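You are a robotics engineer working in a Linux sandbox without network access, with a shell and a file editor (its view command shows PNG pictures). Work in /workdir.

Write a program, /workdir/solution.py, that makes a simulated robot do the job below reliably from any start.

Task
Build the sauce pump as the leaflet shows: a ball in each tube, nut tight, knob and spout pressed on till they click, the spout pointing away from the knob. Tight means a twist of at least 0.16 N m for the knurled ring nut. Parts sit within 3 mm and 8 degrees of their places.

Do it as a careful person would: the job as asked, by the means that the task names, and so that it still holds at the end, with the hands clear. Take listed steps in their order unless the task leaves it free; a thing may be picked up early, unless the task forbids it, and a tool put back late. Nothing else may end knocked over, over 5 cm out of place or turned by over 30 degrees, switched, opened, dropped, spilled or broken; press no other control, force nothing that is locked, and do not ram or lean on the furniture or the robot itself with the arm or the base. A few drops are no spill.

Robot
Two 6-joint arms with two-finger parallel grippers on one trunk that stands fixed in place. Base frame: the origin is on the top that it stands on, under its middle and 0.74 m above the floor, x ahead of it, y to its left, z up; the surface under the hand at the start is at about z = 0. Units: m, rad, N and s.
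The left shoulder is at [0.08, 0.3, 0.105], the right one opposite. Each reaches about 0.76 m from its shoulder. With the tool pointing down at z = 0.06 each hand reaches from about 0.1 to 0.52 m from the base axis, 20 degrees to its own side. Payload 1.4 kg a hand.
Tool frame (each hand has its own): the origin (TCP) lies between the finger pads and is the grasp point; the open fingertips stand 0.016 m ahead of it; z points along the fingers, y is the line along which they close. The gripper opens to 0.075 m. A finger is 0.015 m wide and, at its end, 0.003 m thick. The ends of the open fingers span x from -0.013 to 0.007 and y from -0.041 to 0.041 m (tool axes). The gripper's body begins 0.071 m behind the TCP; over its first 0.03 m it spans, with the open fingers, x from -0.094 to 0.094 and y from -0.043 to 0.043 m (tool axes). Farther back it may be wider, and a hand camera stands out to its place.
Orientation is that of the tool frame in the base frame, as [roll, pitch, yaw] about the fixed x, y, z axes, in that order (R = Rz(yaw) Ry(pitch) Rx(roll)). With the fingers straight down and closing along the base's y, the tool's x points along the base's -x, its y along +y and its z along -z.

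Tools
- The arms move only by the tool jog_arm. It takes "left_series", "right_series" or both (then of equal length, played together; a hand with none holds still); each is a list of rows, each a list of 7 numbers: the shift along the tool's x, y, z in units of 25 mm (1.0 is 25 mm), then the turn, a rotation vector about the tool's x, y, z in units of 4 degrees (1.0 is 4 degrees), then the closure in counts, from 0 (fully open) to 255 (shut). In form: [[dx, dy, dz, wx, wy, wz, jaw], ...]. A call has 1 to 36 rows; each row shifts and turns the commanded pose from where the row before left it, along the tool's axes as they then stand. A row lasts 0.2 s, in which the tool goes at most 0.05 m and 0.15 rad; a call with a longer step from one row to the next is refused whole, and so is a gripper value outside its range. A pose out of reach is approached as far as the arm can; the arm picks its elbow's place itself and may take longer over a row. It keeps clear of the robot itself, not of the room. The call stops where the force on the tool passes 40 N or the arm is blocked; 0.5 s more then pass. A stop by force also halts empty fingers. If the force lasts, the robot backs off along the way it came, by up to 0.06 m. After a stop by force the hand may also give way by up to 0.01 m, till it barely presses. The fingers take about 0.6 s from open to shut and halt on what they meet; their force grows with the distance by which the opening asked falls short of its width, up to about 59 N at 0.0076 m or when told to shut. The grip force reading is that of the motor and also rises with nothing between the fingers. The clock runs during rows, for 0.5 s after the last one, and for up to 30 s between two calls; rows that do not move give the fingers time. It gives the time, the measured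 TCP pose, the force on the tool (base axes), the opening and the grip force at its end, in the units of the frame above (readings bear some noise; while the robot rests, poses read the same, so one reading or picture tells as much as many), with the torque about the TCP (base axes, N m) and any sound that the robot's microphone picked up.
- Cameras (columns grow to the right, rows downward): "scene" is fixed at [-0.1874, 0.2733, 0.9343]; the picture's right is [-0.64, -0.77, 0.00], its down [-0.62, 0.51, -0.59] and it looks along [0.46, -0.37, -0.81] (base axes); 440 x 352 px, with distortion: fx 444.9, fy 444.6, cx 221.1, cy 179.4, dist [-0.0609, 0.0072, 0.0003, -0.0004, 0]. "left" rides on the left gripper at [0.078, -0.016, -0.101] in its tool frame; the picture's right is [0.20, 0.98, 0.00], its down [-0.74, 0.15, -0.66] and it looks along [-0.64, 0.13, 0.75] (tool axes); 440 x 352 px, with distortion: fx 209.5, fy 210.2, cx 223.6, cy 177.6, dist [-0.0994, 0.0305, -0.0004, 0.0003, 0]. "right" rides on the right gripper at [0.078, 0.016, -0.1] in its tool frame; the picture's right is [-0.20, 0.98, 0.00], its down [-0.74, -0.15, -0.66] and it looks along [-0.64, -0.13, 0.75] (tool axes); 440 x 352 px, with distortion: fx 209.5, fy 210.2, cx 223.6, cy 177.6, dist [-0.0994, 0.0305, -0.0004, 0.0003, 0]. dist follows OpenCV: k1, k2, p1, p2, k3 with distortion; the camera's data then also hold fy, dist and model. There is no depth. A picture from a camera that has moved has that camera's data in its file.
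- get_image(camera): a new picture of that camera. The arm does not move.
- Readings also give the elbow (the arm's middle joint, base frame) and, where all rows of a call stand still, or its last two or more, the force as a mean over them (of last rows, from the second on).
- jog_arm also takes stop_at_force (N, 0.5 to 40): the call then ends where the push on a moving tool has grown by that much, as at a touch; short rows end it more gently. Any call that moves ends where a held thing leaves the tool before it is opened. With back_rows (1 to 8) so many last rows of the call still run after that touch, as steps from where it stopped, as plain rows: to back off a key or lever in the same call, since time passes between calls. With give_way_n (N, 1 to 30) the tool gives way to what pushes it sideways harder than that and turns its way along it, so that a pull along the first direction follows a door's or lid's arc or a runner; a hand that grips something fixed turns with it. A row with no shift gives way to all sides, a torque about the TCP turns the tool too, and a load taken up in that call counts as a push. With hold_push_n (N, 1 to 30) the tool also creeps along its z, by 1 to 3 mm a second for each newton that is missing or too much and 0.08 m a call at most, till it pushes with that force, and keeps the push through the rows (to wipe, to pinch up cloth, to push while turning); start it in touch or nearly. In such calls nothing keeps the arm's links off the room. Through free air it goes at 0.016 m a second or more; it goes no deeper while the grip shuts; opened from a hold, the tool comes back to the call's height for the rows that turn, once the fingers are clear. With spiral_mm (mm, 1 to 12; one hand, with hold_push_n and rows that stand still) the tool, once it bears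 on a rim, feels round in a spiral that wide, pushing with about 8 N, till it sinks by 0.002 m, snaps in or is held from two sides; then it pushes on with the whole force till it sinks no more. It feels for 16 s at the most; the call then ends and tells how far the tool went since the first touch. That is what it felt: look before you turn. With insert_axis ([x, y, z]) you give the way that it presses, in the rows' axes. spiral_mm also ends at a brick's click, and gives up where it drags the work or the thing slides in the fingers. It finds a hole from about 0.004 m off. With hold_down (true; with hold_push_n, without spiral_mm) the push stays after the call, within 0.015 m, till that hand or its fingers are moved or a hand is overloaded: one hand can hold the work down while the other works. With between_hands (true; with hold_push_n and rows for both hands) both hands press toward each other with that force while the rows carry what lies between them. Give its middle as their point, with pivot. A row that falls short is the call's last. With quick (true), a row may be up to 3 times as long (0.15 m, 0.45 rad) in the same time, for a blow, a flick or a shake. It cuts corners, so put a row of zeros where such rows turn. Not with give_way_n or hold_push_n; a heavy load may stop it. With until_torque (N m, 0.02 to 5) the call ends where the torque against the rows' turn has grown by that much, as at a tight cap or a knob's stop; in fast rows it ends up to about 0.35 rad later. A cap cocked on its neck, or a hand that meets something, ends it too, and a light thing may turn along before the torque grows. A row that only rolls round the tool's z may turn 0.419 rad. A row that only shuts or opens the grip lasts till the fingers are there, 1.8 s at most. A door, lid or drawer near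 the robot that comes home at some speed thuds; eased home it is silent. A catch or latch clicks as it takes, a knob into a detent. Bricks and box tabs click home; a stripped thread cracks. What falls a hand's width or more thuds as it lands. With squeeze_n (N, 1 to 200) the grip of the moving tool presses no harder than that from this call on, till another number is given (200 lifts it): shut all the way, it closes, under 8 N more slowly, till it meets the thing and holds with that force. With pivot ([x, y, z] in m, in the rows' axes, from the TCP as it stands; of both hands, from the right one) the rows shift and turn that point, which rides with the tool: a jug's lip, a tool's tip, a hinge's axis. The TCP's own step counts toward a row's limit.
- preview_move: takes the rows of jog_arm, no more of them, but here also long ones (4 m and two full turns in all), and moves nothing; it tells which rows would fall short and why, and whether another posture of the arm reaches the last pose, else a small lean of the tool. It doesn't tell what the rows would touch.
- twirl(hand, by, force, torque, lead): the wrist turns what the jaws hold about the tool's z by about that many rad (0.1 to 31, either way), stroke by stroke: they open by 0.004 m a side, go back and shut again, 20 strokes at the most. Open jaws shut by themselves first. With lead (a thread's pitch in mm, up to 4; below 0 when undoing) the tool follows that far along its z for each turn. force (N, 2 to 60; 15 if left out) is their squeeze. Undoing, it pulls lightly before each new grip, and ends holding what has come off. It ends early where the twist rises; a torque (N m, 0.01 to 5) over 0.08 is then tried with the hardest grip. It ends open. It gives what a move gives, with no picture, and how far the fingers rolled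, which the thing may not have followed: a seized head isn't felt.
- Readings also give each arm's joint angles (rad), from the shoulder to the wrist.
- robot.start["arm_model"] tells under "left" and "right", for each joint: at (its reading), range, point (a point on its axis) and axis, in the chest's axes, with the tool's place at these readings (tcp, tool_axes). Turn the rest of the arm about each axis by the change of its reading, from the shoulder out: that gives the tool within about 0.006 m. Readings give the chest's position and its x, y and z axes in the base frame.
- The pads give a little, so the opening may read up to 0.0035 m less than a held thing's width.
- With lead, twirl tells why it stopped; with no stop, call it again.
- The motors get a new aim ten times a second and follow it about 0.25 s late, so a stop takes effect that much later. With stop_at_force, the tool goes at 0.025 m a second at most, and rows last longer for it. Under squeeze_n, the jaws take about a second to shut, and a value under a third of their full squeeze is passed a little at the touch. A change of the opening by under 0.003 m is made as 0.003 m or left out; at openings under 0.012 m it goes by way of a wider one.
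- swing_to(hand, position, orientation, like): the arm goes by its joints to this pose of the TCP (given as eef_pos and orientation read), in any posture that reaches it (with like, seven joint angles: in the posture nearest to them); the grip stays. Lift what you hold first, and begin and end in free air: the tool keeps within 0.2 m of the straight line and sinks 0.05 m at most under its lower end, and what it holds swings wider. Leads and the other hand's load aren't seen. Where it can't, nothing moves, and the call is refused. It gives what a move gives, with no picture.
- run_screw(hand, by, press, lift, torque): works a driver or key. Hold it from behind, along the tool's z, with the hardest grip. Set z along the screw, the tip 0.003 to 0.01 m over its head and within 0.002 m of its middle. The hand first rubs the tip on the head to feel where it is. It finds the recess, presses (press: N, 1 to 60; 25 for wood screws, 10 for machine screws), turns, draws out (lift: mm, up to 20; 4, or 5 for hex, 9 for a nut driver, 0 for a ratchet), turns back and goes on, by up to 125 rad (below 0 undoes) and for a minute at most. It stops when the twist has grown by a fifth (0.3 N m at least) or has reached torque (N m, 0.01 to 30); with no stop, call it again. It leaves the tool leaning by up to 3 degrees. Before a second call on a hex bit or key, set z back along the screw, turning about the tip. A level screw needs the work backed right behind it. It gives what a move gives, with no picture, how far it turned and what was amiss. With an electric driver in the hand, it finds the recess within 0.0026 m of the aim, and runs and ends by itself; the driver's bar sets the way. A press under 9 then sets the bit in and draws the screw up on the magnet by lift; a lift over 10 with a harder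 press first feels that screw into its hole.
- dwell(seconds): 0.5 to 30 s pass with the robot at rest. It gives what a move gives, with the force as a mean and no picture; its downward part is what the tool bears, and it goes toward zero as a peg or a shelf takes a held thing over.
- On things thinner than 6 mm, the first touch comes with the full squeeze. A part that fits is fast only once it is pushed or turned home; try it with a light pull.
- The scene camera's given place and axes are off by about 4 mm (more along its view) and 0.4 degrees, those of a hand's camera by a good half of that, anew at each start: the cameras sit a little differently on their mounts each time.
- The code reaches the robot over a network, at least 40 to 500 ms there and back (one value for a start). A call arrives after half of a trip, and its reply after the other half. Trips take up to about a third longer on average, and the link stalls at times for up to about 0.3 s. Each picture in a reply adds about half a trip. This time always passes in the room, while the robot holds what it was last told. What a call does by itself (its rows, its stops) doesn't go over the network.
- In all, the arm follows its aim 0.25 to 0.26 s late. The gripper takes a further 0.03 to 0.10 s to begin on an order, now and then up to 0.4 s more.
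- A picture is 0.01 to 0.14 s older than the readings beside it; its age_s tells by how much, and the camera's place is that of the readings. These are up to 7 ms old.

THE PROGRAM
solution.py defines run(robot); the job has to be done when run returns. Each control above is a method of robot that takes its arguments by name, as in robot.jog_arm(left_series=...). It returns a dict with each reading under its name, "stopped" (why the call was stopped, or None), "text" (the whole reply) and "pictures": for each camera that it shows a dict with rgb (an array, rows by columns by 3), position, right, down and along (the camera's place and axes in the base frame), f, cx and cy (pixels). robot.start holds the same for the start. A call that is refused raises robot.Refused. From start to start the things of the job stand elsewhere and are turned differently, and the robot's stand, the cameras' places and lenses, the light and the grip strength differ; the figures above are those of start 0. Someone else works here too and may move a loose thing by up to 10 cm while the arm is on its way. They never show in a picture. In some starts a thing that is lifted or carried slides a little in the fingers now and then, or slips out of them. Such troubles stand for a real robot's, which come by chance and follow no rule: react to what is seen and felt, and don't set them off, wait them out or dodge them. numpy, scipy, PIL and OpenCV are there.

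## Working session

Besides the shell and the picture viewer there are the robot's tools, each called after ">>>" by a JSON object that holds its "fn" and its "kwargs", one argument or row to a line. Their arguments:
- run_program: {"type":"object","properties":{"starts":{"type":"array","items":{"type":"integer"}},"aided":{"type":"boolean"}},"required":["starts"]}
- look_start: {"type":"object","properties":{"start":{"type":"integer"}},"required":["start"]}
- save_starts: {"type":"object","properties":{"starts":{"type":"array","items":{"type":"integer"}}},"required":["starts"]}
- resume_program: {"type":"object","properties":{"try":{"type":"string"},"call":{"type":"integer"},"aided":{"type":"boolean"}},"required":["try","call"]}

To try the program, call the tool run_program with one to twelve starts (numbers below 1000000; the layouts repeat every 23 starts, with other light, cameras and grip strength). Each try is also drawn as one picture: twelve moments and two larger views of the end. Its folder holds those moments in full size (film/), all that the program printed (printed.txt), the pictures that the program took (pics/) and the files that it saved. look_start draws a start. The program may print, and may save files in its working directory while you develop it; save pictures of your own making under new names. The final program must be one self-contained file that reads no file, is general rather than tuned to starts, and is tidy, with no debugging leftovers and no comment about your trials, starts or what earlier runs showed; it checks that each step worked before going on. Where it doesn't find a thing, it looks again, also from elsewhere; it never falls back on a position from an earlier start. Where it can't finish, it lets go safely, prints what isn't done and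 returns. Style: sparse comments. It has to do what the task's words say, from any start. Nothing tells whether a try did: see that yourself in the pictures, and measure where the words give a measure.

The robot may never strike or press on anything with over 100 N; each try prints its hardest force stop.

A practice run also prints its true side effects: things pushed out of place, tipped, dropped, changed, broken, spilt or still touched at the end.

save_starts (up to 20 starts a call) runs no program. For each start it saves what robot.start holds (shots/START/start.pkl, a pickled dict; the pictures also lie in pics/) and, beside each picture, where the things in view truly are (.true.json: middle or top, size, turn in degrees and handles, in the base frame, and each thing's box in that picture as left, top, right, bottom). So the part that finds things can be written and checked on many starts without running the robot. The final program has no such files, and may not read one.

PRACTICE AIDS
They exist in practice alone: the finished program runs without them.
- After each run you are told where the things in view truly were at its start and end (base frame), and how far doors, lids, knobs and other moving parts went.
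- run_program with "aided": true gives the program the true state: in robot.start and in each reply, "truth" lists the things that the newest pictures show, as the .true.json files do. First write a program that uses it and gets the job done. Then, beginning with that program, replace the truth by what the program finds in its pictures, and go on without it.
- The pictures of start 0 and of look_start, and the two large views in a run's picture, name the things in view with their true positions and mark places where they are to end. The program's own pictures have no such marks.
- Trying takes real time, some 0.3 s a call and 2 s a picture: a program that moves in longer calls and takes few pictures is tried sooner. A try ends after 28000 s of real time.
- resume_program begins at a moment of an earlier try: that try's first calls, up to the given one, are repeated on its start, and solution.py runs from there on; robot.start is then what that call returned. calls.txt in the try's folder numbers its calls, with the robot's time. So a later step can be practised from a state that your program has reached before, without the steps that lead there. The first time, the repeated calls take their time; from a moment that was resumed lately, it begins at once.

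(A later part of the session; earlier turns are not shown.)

```bash
cd /workdir; cat src/40_arm.py src/30_parts.py
```

```text
# ---------------------------------------------------------------- the arms

LINKS = np.array([0.02, 0.264, 0.245, 0.06, 0.074, 0.1663, 0.044])
LOW = np.array([-2.583, -1.535, 0.035, -1.535, 0.035, -2.059])
HIGH = np.array([3.019, 2.059, 3.054, 1.535, 3.106, 2.059])
STIFFNESS = np.array([80.0, 80, 80, 10, 10, 10])
FRICTION = np.array([5, 6, 9, -7, -6.5, 6.5]) / 1000  # as lag in rad; the signs make a shake cancel at the tool
SHAKE = np.geomspace(3.5, 1.5, 7) * (-1) ** np.arange(7)
SWEEP = np.array([0.4, 0.45, 0.4, 0.25, 0.2, 0.1])  # roughly how far the hand goes per rad of each joint
OPEN = 0.075

# How far the true arm may be from its readings. The last two change as it moves.
DOUBTS = dict(zero=[0.01, 0.015, 0.02, 0.06, 0.025, 0.035], flex=[0.002, 0.003, 0.01], play=[0.002] * 3 + [0.005] * 3,
              links=[0.0015] * 7, base=[0.02] * 3 + [0.015] * 3, mount=[0.002] * 3 + [0.003] * 3,
              drift=[0.002] * 3 + [0.003] * 3, slack=[0.001] * 3 + [0.003] * 3)
DOUBT = np.concatenate(list(DOUBTS.values()))
SLOT = {name: slice(end - len(v), end)
        for (name, v), end in zip(DOUBTS.items(), np.cumsum([len(v) for v in DOUBTS.values()]))}

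# Sections of a finger from its root to its tip: z, back and front x, thickness, gap to the pad's plane.
FINGER = np.array([[-66, -50, 13, 20, 3], [-55, -41, 7.8, 23.3, 3.5], [-18, -30.5, 7.8, 7.7, 0], [16, -7, 5.2, 2.3, 0]])


def finger_rings(swell):
    rings = capped([np.array([[f + swell, g, z], [f + swell, t + swell, z], [b - swell, min(t, 8) + swell, z],
                              [b - swell, 0, z]]) + [0, 0, swell] for z, b, f, t, g in FINGER])
    return rings, (rings * [1, -1, 1])[:, ::-1]


def finger_balls():
    balls = []
    for z in (14.5, 11, 7, 3, -1, -6, -11, -17, -24, -32, -41, -51, -60):
        back, front, thick = (np.interp(z, FINGER[:, 0], FINGER[:, k]) for k in (1, 2, 3))
        r = max(thick / 2, 1.5)
        back = min(back, -11)
        balls += [(x, r, z, r) for x in np.linspace(back + r, front - r, int((front - back) / (2 * r + 1)) + 1)]
    return np.array(balls) / 1000


FINGER_RINGS, FINGER_BALLS = finger_rings(0), finger_balls()
FINGERS, STOUT_FINGERS = ([Shape([rings]) for rings in finger_rings(swell)] for swell in (0, 1.2))
PALM = Shape([block((-94, -45, -104), (4, 45, -66)), block((-78, -34, -205), (-10, 34, -104)),
              block((4, -32, -125), (94, 32, -88))])
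PALM_BALLS = np.array([(x, y, z, 9) for x, y, z in grid(np.linspace(-87, -1, 6), np.linspace(-36, 36, 5), [-77, -95])
                       if z > -80 or abs(y) > 30 or abs(x + 44) > 40]
                      + [(-44, 0, z, 37) for z in (-120, -145, -170)]
                      + [(x, 0, -118, 12) for x in (5, 25, 45, 65)]) / 1000
LIMB = Shape([block((-36, -36, -30), (36, 36, 290))])


def chain(side, q, links=LINKS):
    """The frames of upper arm, forearm, wrist and tool at the joint angles q."""
    q, L = np.moveaxis(q, -1, 0), np.moveaxis(links, -1, 0)
    upper = shift(0.06, 0.3 * side, 0.105) @ about(2, -side * q[0]) @ shift(L[0]) @ about(1, q[1])
    fore = upper @ shift(z=L[1]) @ about(1, q[2])
    wrist = fore @ shift(-L[3], 0, L[2]) @ about(1, q[3])
    hand = wrist @ shift(z=L[4]) @ about(0, -side * (q[4] - np.pi / 2)) @ about(2, -side * q[5])
    return upper, fore, wrist, hand @ shift(L[6], 0, L[5])


def joints(side, T):
    """The joint angles at which the tool reads T; nan where it is out of reach."""
    w = put(T, np.array([-LINKS[6], 0, -LINKS[5]])) - [0.06, 0.3 * side, 0.105]
    heading = np.arctan2(w[..., 1], w[..., 0])
    M = about(2, -heading) @ T
    pitch = (np.arctan2(M[..., 0, 2], M[..., 2, 2]) + np.pi / 4) % (2 * np.pi) - np.pi / 4
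    swing = -np.arcsin(np.clip(M[..., 1, 2], -1, 1))
    roll = yaw(about(0, -swing) @ about(1, -pitch) @ M)
    x, h = size(w[..., :2]) - LINKS[0] - LINKS[4] * np.sin(pitch), w[..., 2] - LINKS[4] * np.cos(pitch)
    a, b = LINKS[1], np.hypot(LINKS[2], LINKS[3])
    bend = (x * x + h * h - a * a - b * b) / (2 * a * b)
    bend = np.arccos(np.where(abs(bend) < 1, bend, np.nan))
    q2 = np.arctan2(x, h) - np.arctan2(b * np.sin(bend), a + b * np.cos(bend))
    q3 = bend + np.arctan2(LINKS[3], LINKS[2])
    return np.stack([-side * heading, q2, q3, pitch - q2 - q3, np.pi / 2 - side * swing, -side * roll], -1)


def leeway(q):
    """How far the joints are from their stops, from a straight elbow and from a folded wrist."""
    room = np.minimum(q - LOW - [0, 0, 0.45, 0, 0.3, 0], HIGH - q - [0, 0, 0.2, 0, 0.3, 0]).min(-1)
    return np.nan_to_num(room, nan=-1.0)


def weight_torques(q):
    wrist = 1.5 * np.sin(q[..., 1:4].sum(-1)) * np.sin(q[..., 4])
    fore = q[..., 1] + q[..., 2]
    elbow = wrist + 4.6 * np.sin(fore) - 1.1 * np.cos(fore)
    return np.stack([elbow + 8 * np.sin(q[..., 1]), elbow, wrist], -1)


def seen_pose(picture):
    axes = np.c_[picture["right"], picture["down"], picture["along"]]
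    return pose(picture["position"], Rotation.from_matrix(axes).as_matrix())


class Arm:
    """One arm: its calibration, and a drive that makes up for the friction and softness of its joints."""

    def __init__(self, robot, name):
        self.robot, self.name, self.side = robot, name, 1.0 if name == "left" else -1.0
        self.errors = np.zeros(len(DOUBT))
        self.way, self.bias, self.travelled = np.zeros(6), np.zeros(6), np.zeros(6)
        self.held, self.jaw, self.heard, self.q = None, 0.0, "", None
        self.read(robot.start)
        self.goal = self.aim = self.q
        self.trail = []
        self.aim_known, self.usable, self.parked, self.first_view = False, False, False, None
        self.mount = inv(chain(self.side, self.q)[3]) @ seen_pose(robot.start["pictures"][name])

    def read(self, reply):
        turn = Rotation.from_euler("xyz", reply[self.name + "_orientation"]).as_matrix()
        self.now_at(joints(self.side, pose(reply[self.name + "_eef_pos"], turn)))
        self.width = reply[self.name + "_gripper_width"]
        self.heard += " ".join(line for line in reply["text"].lower().splitlines() if "sound" in line)

    def now_at(self, q):
        if self.q is not None:
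            self.travelled += abs(q - self.q)
            self.way = np.clip(self.way + (q - self.q) / 0.005, -1, 1)
        self.q = q

    def frames(self, q, errors=None, way=0.0):
        e = self.errors if errors is None else errors
        true = q + e[..., SLOT["zero"]] + e[..., SLOT["drift"]] + e[..., SLOT["slack"]] + e[..., SLOT["play"]] * way
        true[..., 1:4] += e[..., SLOT["flex"]] * weight_torques(q)
        foot = shift(0.06, 0.3 * self.side)
        base = nudge(foot, e[..., SLOT["base"]]) @ inv(foot)
        return [base @ T for T in chain(self.side, true, LINKS + e[..., SLOT["links"]])]

    def tool(self, errors=None):
        return self.frames(self.q, errors, self.way)[3]

    def eye(self, errors=None):
        """The camera in the tool frame."""
        return nudge(self.mount, (self.errors if errors is None else errors)[..., SLOT["mount"]])

    def solve(self, T, exact=True, way=0.0):
        """The joint readings at which the tool truly is at T."""
        foot = shift(0.06, 0.3 * self.side)
        rough = foot @ inv(nudge(foot, self.errors[SLOT["base"]]))
        want = joints(self.side, rough @ T)
        q = want - self.errors[SLOT["zero"]]
        for _ in range(2 * exact):
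            q = q + want - joints(self.side, rough @ self.frames(q, way=way)[3])
        return q

    def balls(self, q, opening):
        """Spheres that cover the arm at the joint readings q: centres, radii and how many belong to the fingers."""
        upper, fore, wrist, tool = self.frames(q)
        finger = FINGER_BALLS + [0, opening / 2, 0, 0]
        hand = np.vstack([finger, finger * [1, -1, 1, 1], PALM_BALLS, [*put(self.mount, -0.009 * UP), 0.021]])
        along = np.linspace(0, 1, 7)[:, None]
        groups = [(tool, hand), (wrist, np.array([[0, 0, 0, 0.04], [0, 0, 0.04, 0.036], [0.045, 0, 0.074, 0.04]])),
                  (fore, along * [0, 0, 0.21, 0] + [-0.055, 0, 0.02, 0.038]),
                  (upper, along * [0, 0, 0.264, 0] + [0, 0, 0, 0.048])]
        centres = np.concatenate([put(T, b[:, :3]) for T, b in groups], -2)
        return centres, np.concatenate([b[:, 3] for _, b in groups]), 2 * len(finger)

    def opening(self):
        return OPEN * (1 - self.jaw / 255)

    def load(self):
        return None if self.held is None else put(self.held.T, self.held.kind.hull)

    def fingers(self, shapes=FINGERS):
        return [(shape, shift(y=sign * self.width / 2)) for shape, sign in zip(shapes, (1, -1))]

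    def solids(self):
        upper, fore, _, tool = self.frames(self.q, way=self.way)
        return ([(shape, tool @ T) for shape, T in self.fingers(STOUT_FINGERS)]
                + [(PALM, tool), (LIMB, upper), (LIMB, fore @ shift(-0.055))])

    def effort(self, q, force, point):
        """How far the joints' aims must lead for a force at a point of the tool frame."""
        P = put(chain(self.side, q[..., None, :] + np.vstack([np.zeros(6), np.eye(6) * 1e-5]))[3], point)
        return ((P[..., 1:, :] - P[..., :1, :]) * np.asarray(force)[..., None, :]).sum(-1) / 1e-5 / STIFFNESS

    def sag(self, q):
        if self.held is None:
            return self.bias
        kind = self.held.kind
        return self.bias + self.effort(q, UP * 9.8 * kind.mass, put(self.held.T, kind.shape.middle))

    def synchronise(self):
        """Learns the commanded pose by naming one. Only in free air."""
        T = chain(self.side, self.q + self.sag(self.q))[3]
        self.read(self.robot.swing_to(hand=self.name, position=T[:3, 3].tolist(),
                                      orientation=Rotation.from_matrix(T[:3, :3]).as_euler("xyz").tolist()))
        self.aim, self.goal, self.aim_known = joints(self.side, T), self.q, True

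    def send(self, aims, **options):
        aims = np.vstack([self.aim, np.clip(aims, LOW + 0.005, HIGH - 0.005)])
        T = chain(self.side, aims)[3]
        step = gap(T[:-1], T[1:])
        pieces = np.maximum(size(step[:, :3]) / 0.046, size(step[:, 3:]) / 0.14).astype(int) + 1
        aims = np.vstack([aims[:1]] + [np.linspace(a, b, n + 1)[1:] for a, b, n in zip(aims, aims[1:], pieces)])
        T = chain(self.side, aims)[3]
        rows = gap(np.eye(4), inv(T[:-1]) @ T[1:]) / np.repeat([0.025, np.radians(4)], 3)
        rows = np.c_[rows, np.full(len(rows), self.jaw)]
        for first in range(0, len(rows), 36):
            reply = self.robot.jog_arm(**{self.name + "_series": rows[first:first + 36].tolist()}, **options)
            self.read(reply)
            if reply["stopped"]:
                self.goal = self.aim = self.q
                self.aim_known = False
                raise Trouble(f"the {self.name} arm {reply['stopped']}")
        self.aim = aims[-1]

    def drive(self, path, lead=0.0, shake=0.0, settle=False):
        """Goes through the joint readings of path, one a row. A shake frees the joints of their friction."""
        path = np.atleast_2d(path)
        if shake:
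            extra = np.outer((-1) ** np.arange(len(path)), FRICTION) * shake
        else:
            extra = np.clip(np.diff(path, axis=0, prepend=self.goal[None]) / 0.001, -1, 1) * abs(FRICTION)
        aims = path + self.sag(path) + lead
        end = aims[-1] + np.outer(np.r_[SHAKE, 0] if settle else [0], FRICTION)
        self.goal = path[-1]
        self.trail.append(path)
        self.send(np.vstack([aims + extra, end if settle or shake else aims[-1] + extra[-1]]))
        if settle or shake:
            self.way = self.way / 2
            self.travelled += 0.005

    def line(self, T, step=0.012, start=None):
        """The joint readings that take the tool straight to T."""
        start = self.frames(self.goal)[3] if start is None else start
        x = gap(start, T)
        n = int(max(size(x[:3]), size(x[3:]) * 0.15) / step) + 1
        path = self.solve(nudge(start, np.linspace(0, 1, n + 1)[1:, None] * x))
        if (leeway(path) < -0.02).any():
            raise Trouble(f"the {self.name} arm does not reach")
        return path

    def reach(self, T, tolerance=0.001, step=0.012):
        """Goes straight to T, in free air, and makes up for what the joints fall short."""
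        self.drive(self.line(T, step), settle=True)
        for _ in range(3):
            short = self.solve(T, way=self.way) - self.q
            if size(gap(self.tool(), T)[:3]) < tolerance:
                break
            if (abs(self.bias + short) > 0.045).any():
                raise Trouble(f"the {self.name} hand meets something")
            self.bias = self.bias + 0.7 * short
            self.drive(self.goal, settle=True)

    def retrace(self):
        """Backs out to where the last long move ended."""
        if not self.aim_known:
            self.synchronise()
        if self.trail:
            path = np.vstack(self.trail)[::-1]
            path = path[np.flatnonzero(size((path - path[0]) * SWEEP) < 0.004)[-1]:]
            self.bias = self.bias / 2
            self.drive(np.vstack([path[:-1:2], path[-1]]))
        self.trail = []

    def set_jaw(self, opening, squeeze=None):
        self.jaw = float(np.clip(255 * (1 - opening / OPEN), 0, 255))
        self.send(np.tile(self.aim, (1 if squeeze is None else 2, 1)), **({"squeeze_n": squeeze} if squeeze else {}))


# ---------------------------------------------------------------- the parts

BIG_TUBE, SMALL_TUBE, TUBE_TOP = -0.0309, 0.0343, 0.130
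CROCK_TOP, CROCK_FLOOR = 0.110, 0.008
PEGS = np.array([(-90, 35, 9.3, 27), (-25, 35, 10.5, 27), (-95, -40, 6, 16), (-45, -40, 6, 16), (15, -40, 5, 17),
                 (80, -40, 5, 17)])


def crock_skins():
    profile = ((2, 0), (0, 2), (0, 108.2), (0.7, 109.4), (2, 110), (3.9, 110), (5.2, 109.4), (5.9, 108.2), (5.9, 6))
    return [np.array([rounded(75 - i, 50 - i, 15 - i, z) for i, z in profile])]


def body_skins():
    big, small = BIG_TUBE * 1000, SMALL_TUBE * 1000
    a, b = np.linspace(1.525, 2 * np.pi - 1.525, 18), np.linspace(-1.525, 1.525, 14)
    foot = np.c_[np.r_[big + 20 * np.cos(a), small + 17 * np.cos(b)], np.r_[20 * np.sin(a), 17 * np.sin(b)]]
    return [capped([np.c_[foot, np.full(32, z)] for z in (0, 15)]),
            lathe([(18, 15), (18, 130), (14.8, 130), (14.8, 15)], big),
            lathe([(10.9, 15), (10.9, 130), (7.8, 130), (7.8, 15)], small)]


def lid_skins():
    return [block((-76, -51, 0), (76, 51, 2)), block((-40, 48.6, 2), (40, 51, 17)),
            block((-40, -51, 2), (40, -48.6, 17)),
            lathe([(20, 2), (19, 2), (19, 0)], -30), lathe([(13.2, 2), (12.2, 2), (12.2, 0)], 35)]


def spout_skins():
    path = bent([(0, 36.6), (0, 61.2), (57.5, 69.2), (69.9, 50.8)], (13.2, 9.5))
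    tip = path[-1] + unit(path[-1] - path[-2]) * 9.8
    return [lathe([(11.2, 8), (12.4, 0), (15, 0), (15, 29.8), (5.4, 36.6), (5.4, 36.7)]), pipe(path, 5.4),
            capped(pipe(np.array([path[-1], tip]), 6))]


def leaflet_skins():
    return [put(shift(0, -96, 4.7) @ about(0, np.radians(60)), block((-210, 0, -3), (210, 301.4, 0)))]


def board_skins():
    pegs = [lathe([(r, 10), (r, z), (0, z)], x, y, 16) for x, y, r, z in PEGS]
    return [block((-125, -70, 0), (125, 70, 10))] + pegs


class Kind:
    """What is known of a sort of part. Its origin is at its foot and its z points up when it stands.

    rests: the ways it may lie, as (axis, degrees about it, spread in rad).
    """

    def __init__(self, name, skins, colour, rests, holds=(), mass=0.01, squeeze=0, lathed=False, flips=False, least=0.3,
                 layer="fine"):
        self.name, self.colour, self.holds, self.mass, self.squeeze = name, colour, holds, mass, squeeze
        self.lathed, self.flips, self.least = lathed, flips, least
        self.shape = Shape(skins, layer)
        self.rests = np.array([about(axis, np.radians(angle)) for axis, angle, _ in rests])
        self.wobble = np.array([rest[2] for rest in rests])
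        step = float(np.clip(self.shape.radius / 20, 0.002, 0.01))
        strewn = self.shape.surface(int(4 * self.shape.areas.sum() / step ** 2))[0]
        self.points = np.vstack([thinned(self.shape.P, 0.002), thinned(strewn, step)])
        self.hull = thinned(self.points, max(0.008, self.shape.radius / 8))
        self.corners = self.points[np.unique((self.points @ DIRECTIONS.T).argmax(0))]

    @functools.cache
    def aspect(self, direction):
        """Samples as seen from a direction: edges, points a little along them, the surface and a halo round it."""
        shape = self.shape
        eye = shape.middle + DIRECTIONS[direction] * (0.3 + shape.radius)
        i, face = RANDOM.permutation(shape.edges(eye)), shape.surface(300)[0]
        halo = shape.P[np.resize(i, 400)]
        halo = halo + unit(np.cross(halo - eye, RANDOM.normal(size=(400, 3)))) * (0.004 + 0.06 * shape.radius)
        beside = [~shape.hides(eye, 2 * (halo + k * (shape.P[np.resize(i, 400)] - halo)) - eye) for k in (0, 0.7)]
        groups = (shape.P[i], shape.P[i] + shape.tangent[i] * 0.001, face[~shape.hides(eye, face)], halo[np.all(beside, 0)])
        return np.float32([np.resize(group, (48, 3)) for group in groups])


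class Hold:
    """A place to grip: the fingers close across the z of its frame, or only along its y if it is flat.

    They may reach `below` under its origin; `deepest` is how far up the pads it may come.
    """

    def __init__(self, frame, width, below, deepest=0.0, cost=0.0, flat=False):
        self.frame, self.cost, self.flat = pose(frame[:3, 3] / 1000, frame[:3, :3]), cost, flat
        self.width, self.below, self.deepest = width / 1000, below / 1000, deepest / 1000


STANDING, LYING, LEANING, HEAD_DOWN = (0, 0, 0), (0, 90, 0.1), (0, 40, 0.15), (0, 180, 0)
CROCK = Kind("crock", crock_skins(), "tan", [STANDING])
BOARD = Kind("board", board_skins(), "tan", [STANDING], least=0.45)
LEAFLET = Kind("leaflet", leaflet_skins(), "white", [STANDING], least=0.7)
BODY = Kind("body", body_skins(), "steel", [STANDING, LYING, (0, -90, 0.1)], mass=0.25, squeeze=200,
            holds=[Hold(shift(-30.9, 0, 118), 36, 30), Hold(shift(34.3, 0, 118), 21.8, 30, cost=0.5)])
LID = Kind("lid", lid_skins(), "steel", [STANDING], mass=0.12, squeeze=200,
           holds=[Hold(shift(x, y, 11), 2.4, 7.5, cost=abs(x) / 50, flat=True) for x in (-15, 0, 15) for y in (-49.8, 49.8)])
SPOUT = Kind("spout", spout_skins(), "steel", [(0, 100, 0.15), (0, -100, 0.15), (1, 42, 0.1)], mass=0.06, squeeze=200,
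             least=0.25, holds=[Hold(shift(z=17), 30, 17, 2), Hold(shift(20, 0, 64) @ about(1, 1.43), 10.8, 99, 4, 1.5)])
SPRING = Kind("spring", [lathe([(12.4, 0), (12.4, 50), (10.2, 50), (10.2, 0), (12.4, 0)])], "steel", [STANDING, LYING],
              lathed=True, flips=True, squeeze=15, least=0.25, holds=[Hold(shift(z=40), 25, 12, 2)])
BALL = Kind("ball", [lathe([(0, 0)] + [(5.6 * np.sin(t), 7 - 5.6 * np.cos(t)) for t in np.linspace(0.6, np.pi, 11)], n=24)],
            "steel", [STANDING], lathed=True, squeeze=20, least=0.25, layer="matte", holds=[Hold(shift(z=6.4), 12.8, 6.4)])
PLUNGER = Kind("plunger", [lathe([(0, 0), (14.1, 0), (14.1, 15.5), (6, 15.5), (6, 113.5), (4.5, 115), (0, 115)])],
               "steel", [STANDING, LYING], lathed=True, mass=0.08, squeeze=200,
               holds=[Hold(shift(z=102), 12, 30), Hold(shift(z=85), 12, 10, cost=0.5)])
NUT = Kind("nut", [lathe([(0, 0), (23.9, 0), (23.9, 22.2), (22.1, 24), (6.4, 24), (6.4, 14)])], "steel", [STANDING],
           lathed=True, mass=0.06, squeeze=40, holds=[Hold(shift(z=13), 47.8, 12)])
COLLAR = Kind("collar", [lathe([(7.1, 6.5), (7.1, 0), (12.8, 0), (12.8, 13), (7.1, 13), (7.1, 6.5)])], "white",
              [STANDING, LEANING, LYING], lathed=True, flips=True, squeeze=20, holds=[Hold(shift(z=7.5), 25.6, 6.5)])
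KNOB = Kind("knob", [lathe([(0, 0), (11.2, 0), (11.2, 15), (20.2, 17), (20.2, 25), (15.6, 32), (0, 32)])], "red",
            [STANDING, (0, 60, 0.2), HEAD_DOWN], lathed=True, squeeze=200, holds=[Hold(shift(z=21), 40.4, 18, 2)])


class Thing:
    """A part in the room. While a hand holds it, T is its pose in the tool frame."""

    def __init__(self, kind, T):
        self.kind, self.T, self.hand = kind, T, None
        self.missed_in = None  # the first view that showed its place empty

    def where(self):
        return self.T if self.hand is None else self.hand.tool() @ self.T
```

```bash
cd /workdir; cat dev/lg.sh; cat dev/trace.py; for s in 1 3 4 5; do echo == $s; grep -E "STEP|TROUBLE|TEXT" runs/016_start$s/dev.txt | cut -c1-220; done
```

```text
#!/bin/bash
# lg.sh run [from-pattern] [width]
awk -v p="${2:-STEP 1}" '$0~p{f=1} f' /workdir/runs/$1/dev.txt | sed -E 's/ +/ /g; s/ = None//; s/\[ /[/g; s/ \]/]/g' | cut -d' ' -f2,5- | cut -c1-${3:-150}

_out=None;_R=None;_depth=[0]
def say(*a):
    global _out
    if _out is None: _out=open('dev.txt','w')
    print(f'{_R.n:4d} {_R.t:6.1f} {_time.process_time():5.1f}',' '*_depth[0],*a,file=_out,flush=True)
def _nm(o):
    if isinstance(o,Thing): return o.kind.name
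    if isinstance(o,(Kind,Arm)): return o.name
    if isinstance(o,(float,np.floating)): return f'{o:.3f}'
    if isinstance(o,(int,bool,np.bool_,np.integer,str)) or o is None: return str(o)
    if isinstance(o,tuple): return '('+' '.join(map(_nm,o))+')'
    if isinstance(o,np.ndarray) and o.shape==(4,4): return f'T{(o[:3,3]*1000).round(1)}l{np.degrees(lean(o)):.0f}y{np.degrees(yaw(o)):.0f}'
    if isinstance(o,Seat): return 'seat' if o.base else 'spare'
    return '.'
def _wrap(cls,name,after=None,enter=False):
    f=getattr(cls,name)
    def g(s,*a,**k):
        if enter: say('>',name,*map(_nm,a))
        _depth[0]+=1
        try: r=f(s,*a,**k)
        except Trouble as e:
            _depth[0]-=1
            if not getattr(e,'told',0): say('!!',name,e);e.told=1
            raise
        _depth[0]-=1
        if not enter or r is not None: say(name,*map(_nm,a),'=',_nm(r),*(after(s,r,*a) if after else ()))
        return r
    setattr(cls,name,g)
_sup={};_fit=fit
def fit(items,S):
    r=_fit(items,S)
    for it,x,s,l in zip(items,r[0],r[3],r[4]): _sup[it[1]]=(s,l,size(x[:3])*1000,r[5])
    return r
_obs=Belief.observe
def _observe(s,view,things):
    _sup.clear();r=_obs(s,view,things)
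    view.note=getattr(view,'note','')+' '+' '.join(f"{t.kind.name[:4]}{'+' if ok else '-'}{_sup[t.kind.shape][0]*100:.0f}"+(f'/{_sup[t.kind.shape][2]:.1f}mm' if len(things)==1 else '') for t,ok in r.items())
    if not hasattr(view,'n'): view.n=_R.n
    _pk.dump((view.n,view.T,[(t.kind.name,t.where()) for t in s.things],view.free.shape),_shots);_shots.flush()
    return r
Belief.observe=_observe
_wrap(Scout,'look',lambda s,r,*a:[s.views[-1].note,*(['held',_nm(a[0].held.T)] if a[0].held else [])])
_wrap(Scout,'best_guess');_wrap(Belief,'calibrate',lambda s,r,V:[round(sum(v.found for v in V)),sum(v.found>0 for v in V),len(V)]);_wrap(Hands,'plan',lambda s,r,*a:[_nm(r[1])])
_wrap(Arm,'reach',lambda s,r,T,*a:['miss',(gap(s.tool(),T)[:3]*1000).round(1),'bias',(s.bias*1000).round()])
_wrap(Arm,'set_jaw',lambda s,r,*a:['w',round(s.width*1000,1)])
_wrap(Hands,'height')
for _n in ('locate','pick','lower','enter','release','park_'):
    if hasattr(Hands,_n): _wrap(Hands,_n,enter=True)
_read=Arm.read
def _rd(s,reply):
    _read(s,reply)
    if _R and (reply.get('stopped') or any(w in reply['text'].lower() for w in ('sound','click','thud','hear','crack'))): say('TEXT',reply.get('stopped'),[l for l in reply['text'].splitlines() if not l.startswith(('left_','right_','chest','time'))])
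Arm.read=_rd
def start_dev(robot,resume=None):
    global _R,_shots
    _R=Logged(robot);_shots=open('shots.pkl','wb')
    return Job(_R) if resume is None else undump(resume,_R)
def truth_line():
    return ' | '.join(f"{KINDS[o['name']].name} {o['centre'][:2]} {o['foot_top_z']} y{o['yaw']:.0f} t{o['tilt']}" for o in getattr(_R,'last',[]) if o['name'] in KINDS and o['foot_top_z'][1]>.012 and KINDS[o['name']] not in(LEAFLET,BOARD) and any(size(np.subtract(o['centre'],p['centre'])[:2])<.08 for p in _R.last if p['name']=='sauce crock'))
== 1
   0    0.0   0.4  ==== STEP 0 survey
  42  114.2  32.6  ==== STEP 1 body
  66  158.2  35.4  ==== STEP 2 first_ball
  86  194.4  37.9  ==== STEP 3 second_ball
 104  233.8  44.3    TEXT None ["right joints allow a turn about the tool's z of: [4.189, -0.175]", 'heard: thud']
 106  235.1  44.4  ==== STEP 4 spring
 132  297.1  50.7  ==== STEP 5 plunger
 154  335.0  52.8  ==== STEP 6 lid
 205  429.1  56.8  ==== STEP 7 nut_on
 233  486.7  60.1  ==== STEP 8 end
== 3
   0    0.0   0.4  ==== STEP 0 survey
  45  129.9  42.0  ==== STEP 1 body
  74  190.6  44.9  ==== STEP 2 first_ball
  94  232.6  46.9    TEXT None ["right joints allow a turn about the tool's z of: [2.094, -2.094]", 'heard: thud']
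  96  234.2  46.9  ==== STEP 3 second_ball
 104  250.7  48.5  TROUBLE the ball has moved
 116  273.3  50.7  TROUBLE the ball has moved
 145  329.1  53.6    TEXT None ["right joints allow a turn about the tool's z of: [2.269, -1.92]", 'heard: thud']
 147  331.0  53.7  ==== STEP 4 spring
 184  405.0  56.0  ==== STEP 5 plunger
 229  492.9  58.3  ==== STEP 6 lid
 261  553.2  59.9  ==== STEP 7 nut_on
 311  657.9  62.6  ==== STEP 8 end
== 4
   0    0.0   0.4  ==== STEP 0 survey
  44  124.1  45.7  ==== STEP 1 body
  69  173.2  48.0  ==== STEP 2 first_ball
  87  203.8  49.8    TEXT None ["right joints allow a turn about the tool's z of: [2.094, -2.094]", 'heard: thud']
  89  205.6  49.9  ==== STEP 3 second_ball
 108  238.7  51.4    TEXT None ["right joints allow a turn about the tool's z of: [2.094, -2.094]", 'heard: thud']
 110  240.5  51.5  ==== STEP 4 spring
 129  273.0  53.9  ==== STEP 5 plunger
 152  312.5  56.1  ==== STEP 6 lid
 213  443.4  60.2  TROUBLE the lid does not go in
 268  572.4  63.0  TROUBLE the lid does not go in
 311  668.1  65.3  TROUBLE the lid does not go in
 359  773.2  67.9  TROUBLE the lid does not go in
== 5
   0    0.0   0.4  ==== STEP 0 survey
  44  140.2  40.9  ==== STEP 1 body
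  81  228.6  45.2  ==== STEP 2 first_ball
 107  283.4  46.8  ==== STEP 3 second_ball
 118  311.7  48.6  TROUBLE the ball has moved
 131  345.5  50.2  TROUBLE the ball has moved
 156  404.9  53.6  TROUBLE the ball has moved
 162  420.7  54.8  TROUBLE the ball has moved
```

View /workdir/runs/016_start1/film.png

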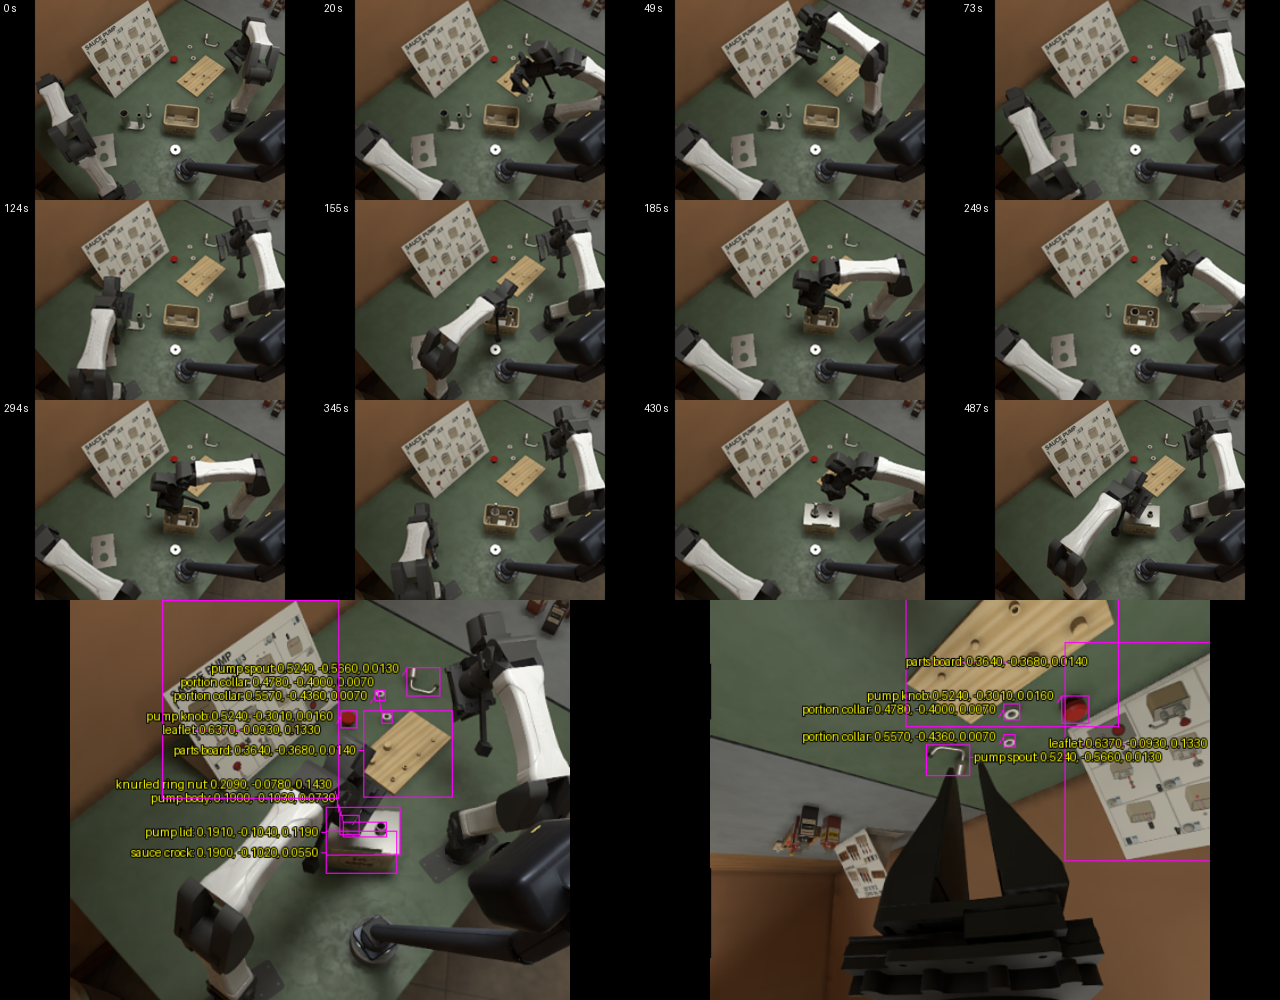

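```bash
cd /workdir; dev/lg.sh 016_start1 "STEP 5" 170 | head -120
```

```text
132 ==== STEP 5 plunger
132 plan plunger seat = (right T[0.9 1.5 101.]l150y60 . 0.032 seat 20) T[0.9 1.5 101.]l150y60
132 > pick right plunger T[0.9 1.5 101.]l150y60 . 0.032
134 look right plunger = False leaf+96 lid+47 plun-13/0.2mm
136 reach T[306.7 -17.7 120.1]l150y-110 0.002 miss [-0. 0.7 0.8] bias [4. -3. -3. 2. 2. 2.]
137 look right plunger = True leaf+97 lid+47 plun+58/0.2mm
138 reach T[310.5 -7.5 101.1]l150y-110 0.001 miss [0.5 -0.4 0.9] bias [4. -3. -3. 2. 2. 2.]
139 look right plunger = True leaf+97 lid+48 plun+58/0.3mm
140 set_jaw 0 200 w 10.9
142 look right plunger = True leaf+97 lid+46 plun+64/0.8mm held T[46.8 -0.2 88.1]l151y63
142 plan plunger seat = (right T[1.1 1.8 99.7]l151y60 . 0.000 seat 20) T[1.1 1.8 99.7]l151y60
142 > lower right seat 20
144 look right plunger = True leaf+95 croc+75 lid+48 body+41 plun+50/0.1mm held T[46.9 -0.1 88.]l151y63
148 reach T[207.7 -80.1 242.5]l151y-129 0.001 miss [-1. -0.6 -0.2] bias [2. 3. -6. 6. 2. 2.]
149 look right plunger = True leaf+95 croc+75 lid+49 body+42 plun+51/0.1mm held T[46.9 -0. 88.]l151y63
149 > enter right seat 20
150 height right seat 20 = 0.033
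150 enter right seat 20 = True
150 height right seat 20 = 0.033
151 height right seat 20 = 0.000
151 > release right 0.024
152 set_jaw 0.024 w 23.7
154 look right plunger leaf+94 croc+82 lid+46 body+40 
154 truth crock [0.19, -0.102] [0.0, 0.11] y50 t0 | body [0.19, -0.102] [0.008, 0.138] y-129 t0 | ball [0.21, -0.078] [0.02, 0.041] y72 t64 | spring [0.209, -0.078] [0.04
154 ==== STEP 6 lid
154 plan lid seat = (left T[-3.7 -49.8 20.3]l170y180 . 0.014 spare 101) T[-3.7 -49.8 20.3]l170y180
154 > pick left lid T[-3.7 -49.8 20.3]l170y180 . 0.014
157 look left lid = True lid+62/2.3mm
158 reach T[251.8 213.5 42.3]l170y158 0.002 miss [0.4 -0.8 -0.7] bias [0. -0. -1. -1. 0. -0.]
159 look left lid = True lid+52/0.1mm
161 reach T[255.3 211.9 20.6]l170y158 0.001 miss [0.3 -0.7 -0.4] bias [4. 5. -3. -3. 4. 4.]
162 look left lid = True lid+40/1.4mm
163 set_jaw 0 200 w 2.6
165 look left lid = True lid+58/0.3mm held T[0.1 49.8 20.2]l170y-180
165 plan lid seat = (left T[-3.5 -49.9 19.8]l170y-180 . 0.000 spare 103) T[-3.5 -49.9 19.8]l170y-180
165 > lower left spare 103
167 look left lid = True nut+66 lid+60/0.3mm held T[0.1 49.8 20.5]l170y-180
169 reach T[262.3 126.9 45.9]l170y83 0.002 miss [0.2 -0.1 0.3] bias [3. 3. -6. -4. 2. 1.]
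170 look left lid = True nut+68 lid+63/0.1mm held T[0.1 49.8 20.6]l170y-180
171 reach T[262.3 126.9 24.9]l170y83 0.002 miss [0.3 0.6 -0.7] bias [3. 3. -6. -4. 2. 1.]
172 look left lid = True nut+69 lid+62/0.2mm held T[0.3 49.8 20.6]l169y-180
172 height left spare 103 = 0.006
173 height left spare 103 = 0.005
173 > release left 0.022
174 set_jaw 0.022 w 22.4
176 look left lid = True nut+67 lid+37/1.5mm
176 plan lid seat = (right T[7.7 49.8 20.4]l150y-0 . 0.014 seat 0) T[7.7 49.8 20.4]l150y-0
176 > pick right lid T[7.7 49.8 20.4]l150y-0 . 0.014
179 look right lid = True lid+34/7.0mm
181 reach T[361. 88.6 49.3]l150y-98 0.002 miss [0.3 -0.1 0.6] bias [5. -0. -5. 1. 2. 0.]
182 look right lid 
185 reach T[361. 88.6 49.3]l150y-98 0.002 miss [0.3 -0.3 0.8] bias [3. -6. -4. 2. 1. 3.]
186 look right lid = True lid+32/2.1mm
187 reach T[362.4 99.8 30.3]l150y-98 0.001 miss [0. 0. -0.4] bias [3. -6. -4. 2. 1. 3.]
188 look right lid 
189 set_jaw 0 200 w 2.2
191 look right lid = True lid+43/2.5mm held T[2.5 49.4 24.4]l150y1
191 plan lid seat = (right T[9.4 50. 21.3]l150y0 . 0.000 seat 0) T[9.4 50. 21.3]l150y0
191 > lower right seat 0
193 look right lid = True leaf+93 croc+55 knob+54 body+36 lid+45/0.7mm held T[2.2 49.4 25.]l150y1
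194 reach T[222.4 -141.7 242.1]l150y-129 0.002 miss [-0.3 -0.2 1.7] bias [2. -3. -2. 1. 1. 1.]
195 look right lid = True leaf+94 croc+67 knob+53 body+57 lid+48/0.3mm held T[2. 49.4 25.3]l150y1
199 reach T[222.4 -141.9 165.9]l150y-129 0.001 miss [-0.4 -0.5 -0.3] bias [6. -4. -8. 4. 4. 6.]
200 look right lid = True leaf+96 boar+67 croc+70 body+38 plun+46 lid+46/0.3mm held T[2.1 49.4 25.5]l150y1
200 > enter right seat 0
201 height right seat 0 = 0.023
201 enter right seat 0 = True
201 height right seat 0 = 0.023
202 height right seat 0 = 0.004
202 > release right 0.014
203 set_jaw 0.014 w 14.1
205 look right lid = True leaf+93 boar+60 croc+86 knob+61 body+43 plun+52 nut+53 lid+52/4.5mm
205 truth crock [0.19, -0.102] [0.0, 0.11] y50 t0 | body [0.19, -0.102] [0.008, 0.138] y-129 t0 | spring [0.209, -0.078] [0.04, 0.09] y-129 t0 | plunger [0.209, -0.078] [
205 ==== STEP 7 nut_on
206 plan nut seat = (left T[-5.1 0. 17.9]l150y180 . 0.060 seat 4) T[-5.1 0. 17.9]l150y180
206 > pick left nut T[-5.1 0. 17.9]l150y180 . 0.060
209 look left nut = True croc+48 nut+46/1.4mm
210 reach T[115.2 -7. 37.9]l150y27 0.002 miss [0.2 -1.4 0.5] bias [0. 0. -0. -0. 0. 0.]
211 look left nut croc+55 
213 reach T[105.3 -12.1 18.9]l149y27 0.001 miss [0.3 0.3 -0.2] bias [2. 1. -3. -2. -2. -2.]
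214 look left nut = True croc+60 nut+33/0.5mm
215 set_jaw 0 40 w 46.4
217 look left nut = True croc+59 nut+70/0.4mm held T[4.5 -0.1 18.2]l150y180
217 plan nut seat = (left T[-5.3 -0.1 18.]l150y179 . 0.000 seat 4) T[-5.3 -0.1 18.]l150y179
217 > lower left seat 4
219 look left nut = True leaf+86 boar+47 lid+40 body+35 nut+60/0.3mm held T[4.3 0. 18.4]l150y180
221 reach T[204.1 -79.6 232.4]l150y111 0.002 miss [-0.1 -0.4 -0.] bias [-0. -2. -3. -6. 1. -3.]
222 look left nut = True leaf+87 boar+52 lid+42 body+39 plun+54 nut+58/0.1mm held T[4.3 0.1 18.4]l150y180
223 reach T[206.9 -74. 232.5]l150y111 0.002 miss [0.4 -0.5 -0.2] bias [-0. -2. -3. -6. 1. -3.]
224 look left nut = True leaf+87 boar+55 lid+47 body+42 plun+55 nut+59/0.1mm held T[4.3 0.1 18.4]l150y180
227 reach T[207. -73.9 217.6]l150y111 0.001 miss [-0.4 -0.3 0.3] bias [0. 2. -10. -5. 2. -3.]
228 look left nut = True leaf+88 boar+53 croc+60 lid+47 body+39 plun+61 nut+61/0.1mm held T[4.3 0.1 18.5]l150y180
228 > enter left seat 4
229 height left seat 4 = 0.047
229 enter left seat 4 = True
229 height left seat 4 = 0.047
230 height left seat 4 = 0.001
230 > release left 0.060
231 set_jaw 0.060 w 59.5
233 look left nut = True leaf+91 boar+62 croc+70 lid+37 body+51 plun+47 spou+32 nut+48/8.6mm
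233 truth crock [0.19, -0.102] [0.0, 0.11] y50 t0 | body [0.19, -0.103] [0.008, 0.138] y-129 t0 | spring [0.209, -0.078] [0.04, 0.09] y-129 t0 | plunger [0.209, -0.078] [
233 ==== STEP 8 end
```

```bash
cd /workdir; dev/lg.sh 016_start4 "STEP 6" 170 | head -75
```

```text
152 ==== STEP 6 lid
152 plan lid seat = (right T[-25.9 49.8 19.1]l135y180 . 0.009 seat 0) T[-25.9 49.8 19.1]l135y180
152 > pick right lid T[-25.9 49.8 19.1]l135y180 . 0.009
154 look right lid = True lid+46/1.7mm
156 reach T[303.7 258.5 34.6]l135y-114 0.002 miss [0.9 -0.1 0.7] bias [3. 1. -11. 1. 2. 1.]
157 look right lid = True lid+46/0.8mm
160 reach T[310.2 272.6 19.1]l135y-114 0.001 miss [0.1 0.3 -0.1] bias [0. 10. -11. 3. 3. 3.]
161 look right lid = True lid+40/1.9mm
165 reach T[310.2 272.6 19.1]l135y-114 0.001 miss [-1. 0.4 1.1] bias [1. 6. -12. 8. -3. 1.]
166 look right lid 
167 set_jaw 0 200 w 2.6
169 look right lid held T[-4.5 -49.8 30.6]l135y180
169 plan lid seat = (right T[-24.9 49.8 18.3]l135y180 . 0.000 seat 0) T[-24.9 49.8 18.3]l135y180
169 > lower right seat 0
171 look right lid leaf+85 croc+53 body+36 plun+46 nut+33 held T[-4.5 -49.8 30.6]l135y180
173 reach T[286. -113.5 239.5]l135y-92 0.002 miss [-1.4 0.9 0.5] bias [-0. 1. -4. -10. -4. 5.]
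174 look right lid leaf+90 croc+56 body+37 plun+51 nut+33 held T[-4.5 -49.8 30.6]l135y180
176 reach T[285.9 -113.5 161.9]l135y-92 0.001 miss [-0.6 -0.3 0.2] bias [3. 1. -2. -13. -3. 6.]
177 look right lid leaf+89 croc+54 body+38 plun+37 nut+50 held T[-4.5 -49.8 30.6]l135y180
179 reach T[285.9 -113.6 161.9]l135y-92 0.001 miss [0.1 0.5 0.5] bias [5. -1. -2. -12. -3. 7.]
180 look right lid leaf+84 croc+57 body+40 plun+31 nut+48 held T[-4.5 -49.8 30.6]l135y180
182 reach T[285.8 -113.7 162.]l135y-92 0.001 miss [-0.3 0.1 -0.] bias [6. 3. -4. -7. -0. 7.]
183 look right lid leaf+78 croc+60 body+40 nut+46 held T[-4.5 -49.8 30.6]l135y180
183 > enter right seat 0
184 height right seat 0 = 0.030
185 height right seat 0 = 0.028
186 height right seat 0 = 0.028
187 height right seat 0 = 0.028
187 enter right seat 0 = False
189 look right lid leaf+81 croc+63 body+47 plun+44 nut+47 held T[-4.5 -49.8 30.6]l135y180
191 reach T[285.8 -114.5 162.]l134y-92 0.001 miss [-0. 0.4 0.3] bias [3. 2. -3. -9. 0. 6.]
192 look right lid leaf+82 croc+61 body+48 plun+48 nut+45 held T[-4.5 -49.8 30.6]l135y180
192 > enter right seat 0
193 height right seat 0 = 0.029
194 height right seat 0 = 0.028
195 height right seat 0 = 0.028
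196 height right seat 0 = 0.028
196 enter right seat 0 = False
198 look right lid leaf+76 croc+62 body+59 plun+52 nut+50 held T[-4.5 -49.8 30.6]l135y180
201 reach T[285.4 -115. 162.]l134y-92 0.001 miss [-0.7 0.3 0.3] bias [5. -0. -4. -10. -0. 5.]
202 look right lid leaf+76 croc+65 body+53 plun+47 nut+47 held T[-4.5 -49.8 30.6]l135y180
203 reach T[285.5 -115.2 162.]l134y-92 0.001 miss [0.1 -0.2 -0.7] bias [5. -0. -4. -10. -0. 5.]
204 look right lid leaf+80 croc+63 body+49 plun+49 nut+47 held T[-4.5 -49.8 30.6]l135y180
206 reach T[285.4 -115.3 162.]l134y-92 0.001 miss [-0. 0.3 0.1] bias [6. 0. -3. -11. -0. 8.]
207 look right lid leaf+80 croc+63 body+51 plun+47 nut+47 held T[-4.5 -49.8 30.6]l135y180
207 > enter right seat 0
208 height right seat 0 = 0.029
209 height right seat 0 = 0.029
210 height right seat 0 = 0.028
211 height right seat 0 = 0.028
211 enter right seat 0 = False
213 look right lid leaf+80 croc+63 body+50 plun+47 nut+48 held T[-4.5 -49.8 30.6]l135y180
213 !! lower the lid does not go in
213 TROUBLE the lid does not go in
216 plan lid seat = (right T[-24.9 49.8 18.3]l135y180 . 0.000 seat 0) T[-24.9 49.8 18.3]l135y180
216 > lower right seat 0
218 look right lid leaf+91 croc+53 body+36 plun+40 nut+31 held T[-4.5 -49.8 30.6]l135y180
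220 reach T[285.3 -115.2 242.2]l134y-92 0.002 miss [0.2 0.7 1.] bias [2. 1. 0. -10. -1. 2.]
221 look right lid leaf+93 croc+50 body+33 plun+39 nut+37 held T[-4.5 -49.8 30.6]l135y180
225 reach T[285.2 -115.1 162.5]l134y-92 0.001 miss [-1. -1. -0.1] bias [6. 1. -3. -14. 1. 10.]
226 look right lid leaf+77 croc+61 body+51 plun+37 nut+46 held T[-4.5 -49.8 30.6]l135y180
227 reach T[285.3 -115.2 162.5]l134y-92 0.001 miss [-0.1 0.1 -0.1] bias [6. 1. -3. -14. 1. 10.]
228 look right lid leaf+79 croc+61 body+53 plun+39 nut+47 held T[-4.5 -49.8 30.6]l135y180
230 reach T[285.3 -115.2 162.5]l134y-92 0.001 miss [0.7 -0.3 -0.1] bias [6. 2. -1. -16. -1. 8.]
231 look right lid leaf+82 croc+63 body+52 plun+46 nut+51 held T[-4.5 -49.8 30.6]l135y180
231 > enter right seat 0
232 height right seat 0 = 0.029
233 height right seat 0 = 0.028
234 height right seat 0 = 0.028
235 height right seat 0 = 0.028
235 enter right seat 0 = False
237 look right lid leaf+76 croc+65 body+47 plun+39 nut+44 held T[-4.5 -49.8 30.6]l135y180
238 reach T[285.4 -115.6 162.5]l134y-92 0.001 miss [-0.3 -0.6 -0.] bias [6. 2. -1. -16. -1. 8.]
239 look right lid leaf+81 croc+65 body+51 plun+44 nut+47 held T[-4.5 -49.8 30.6]l135y180
241 reach T[285.4 -115.7 162.5]l134y-92 0.001 miss [-0.5 0.1 0.1] bias [7. -1. 0. -17. -1. 9.]
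```

```bash
cd /workdir/dev; export OMP_NUM_THREADS=1 OPENBLAS_NUM_THREADS=1; python sh.py 016_start4 157 166 169 174 177 192 -x1.2
```

```text
(no output)
```

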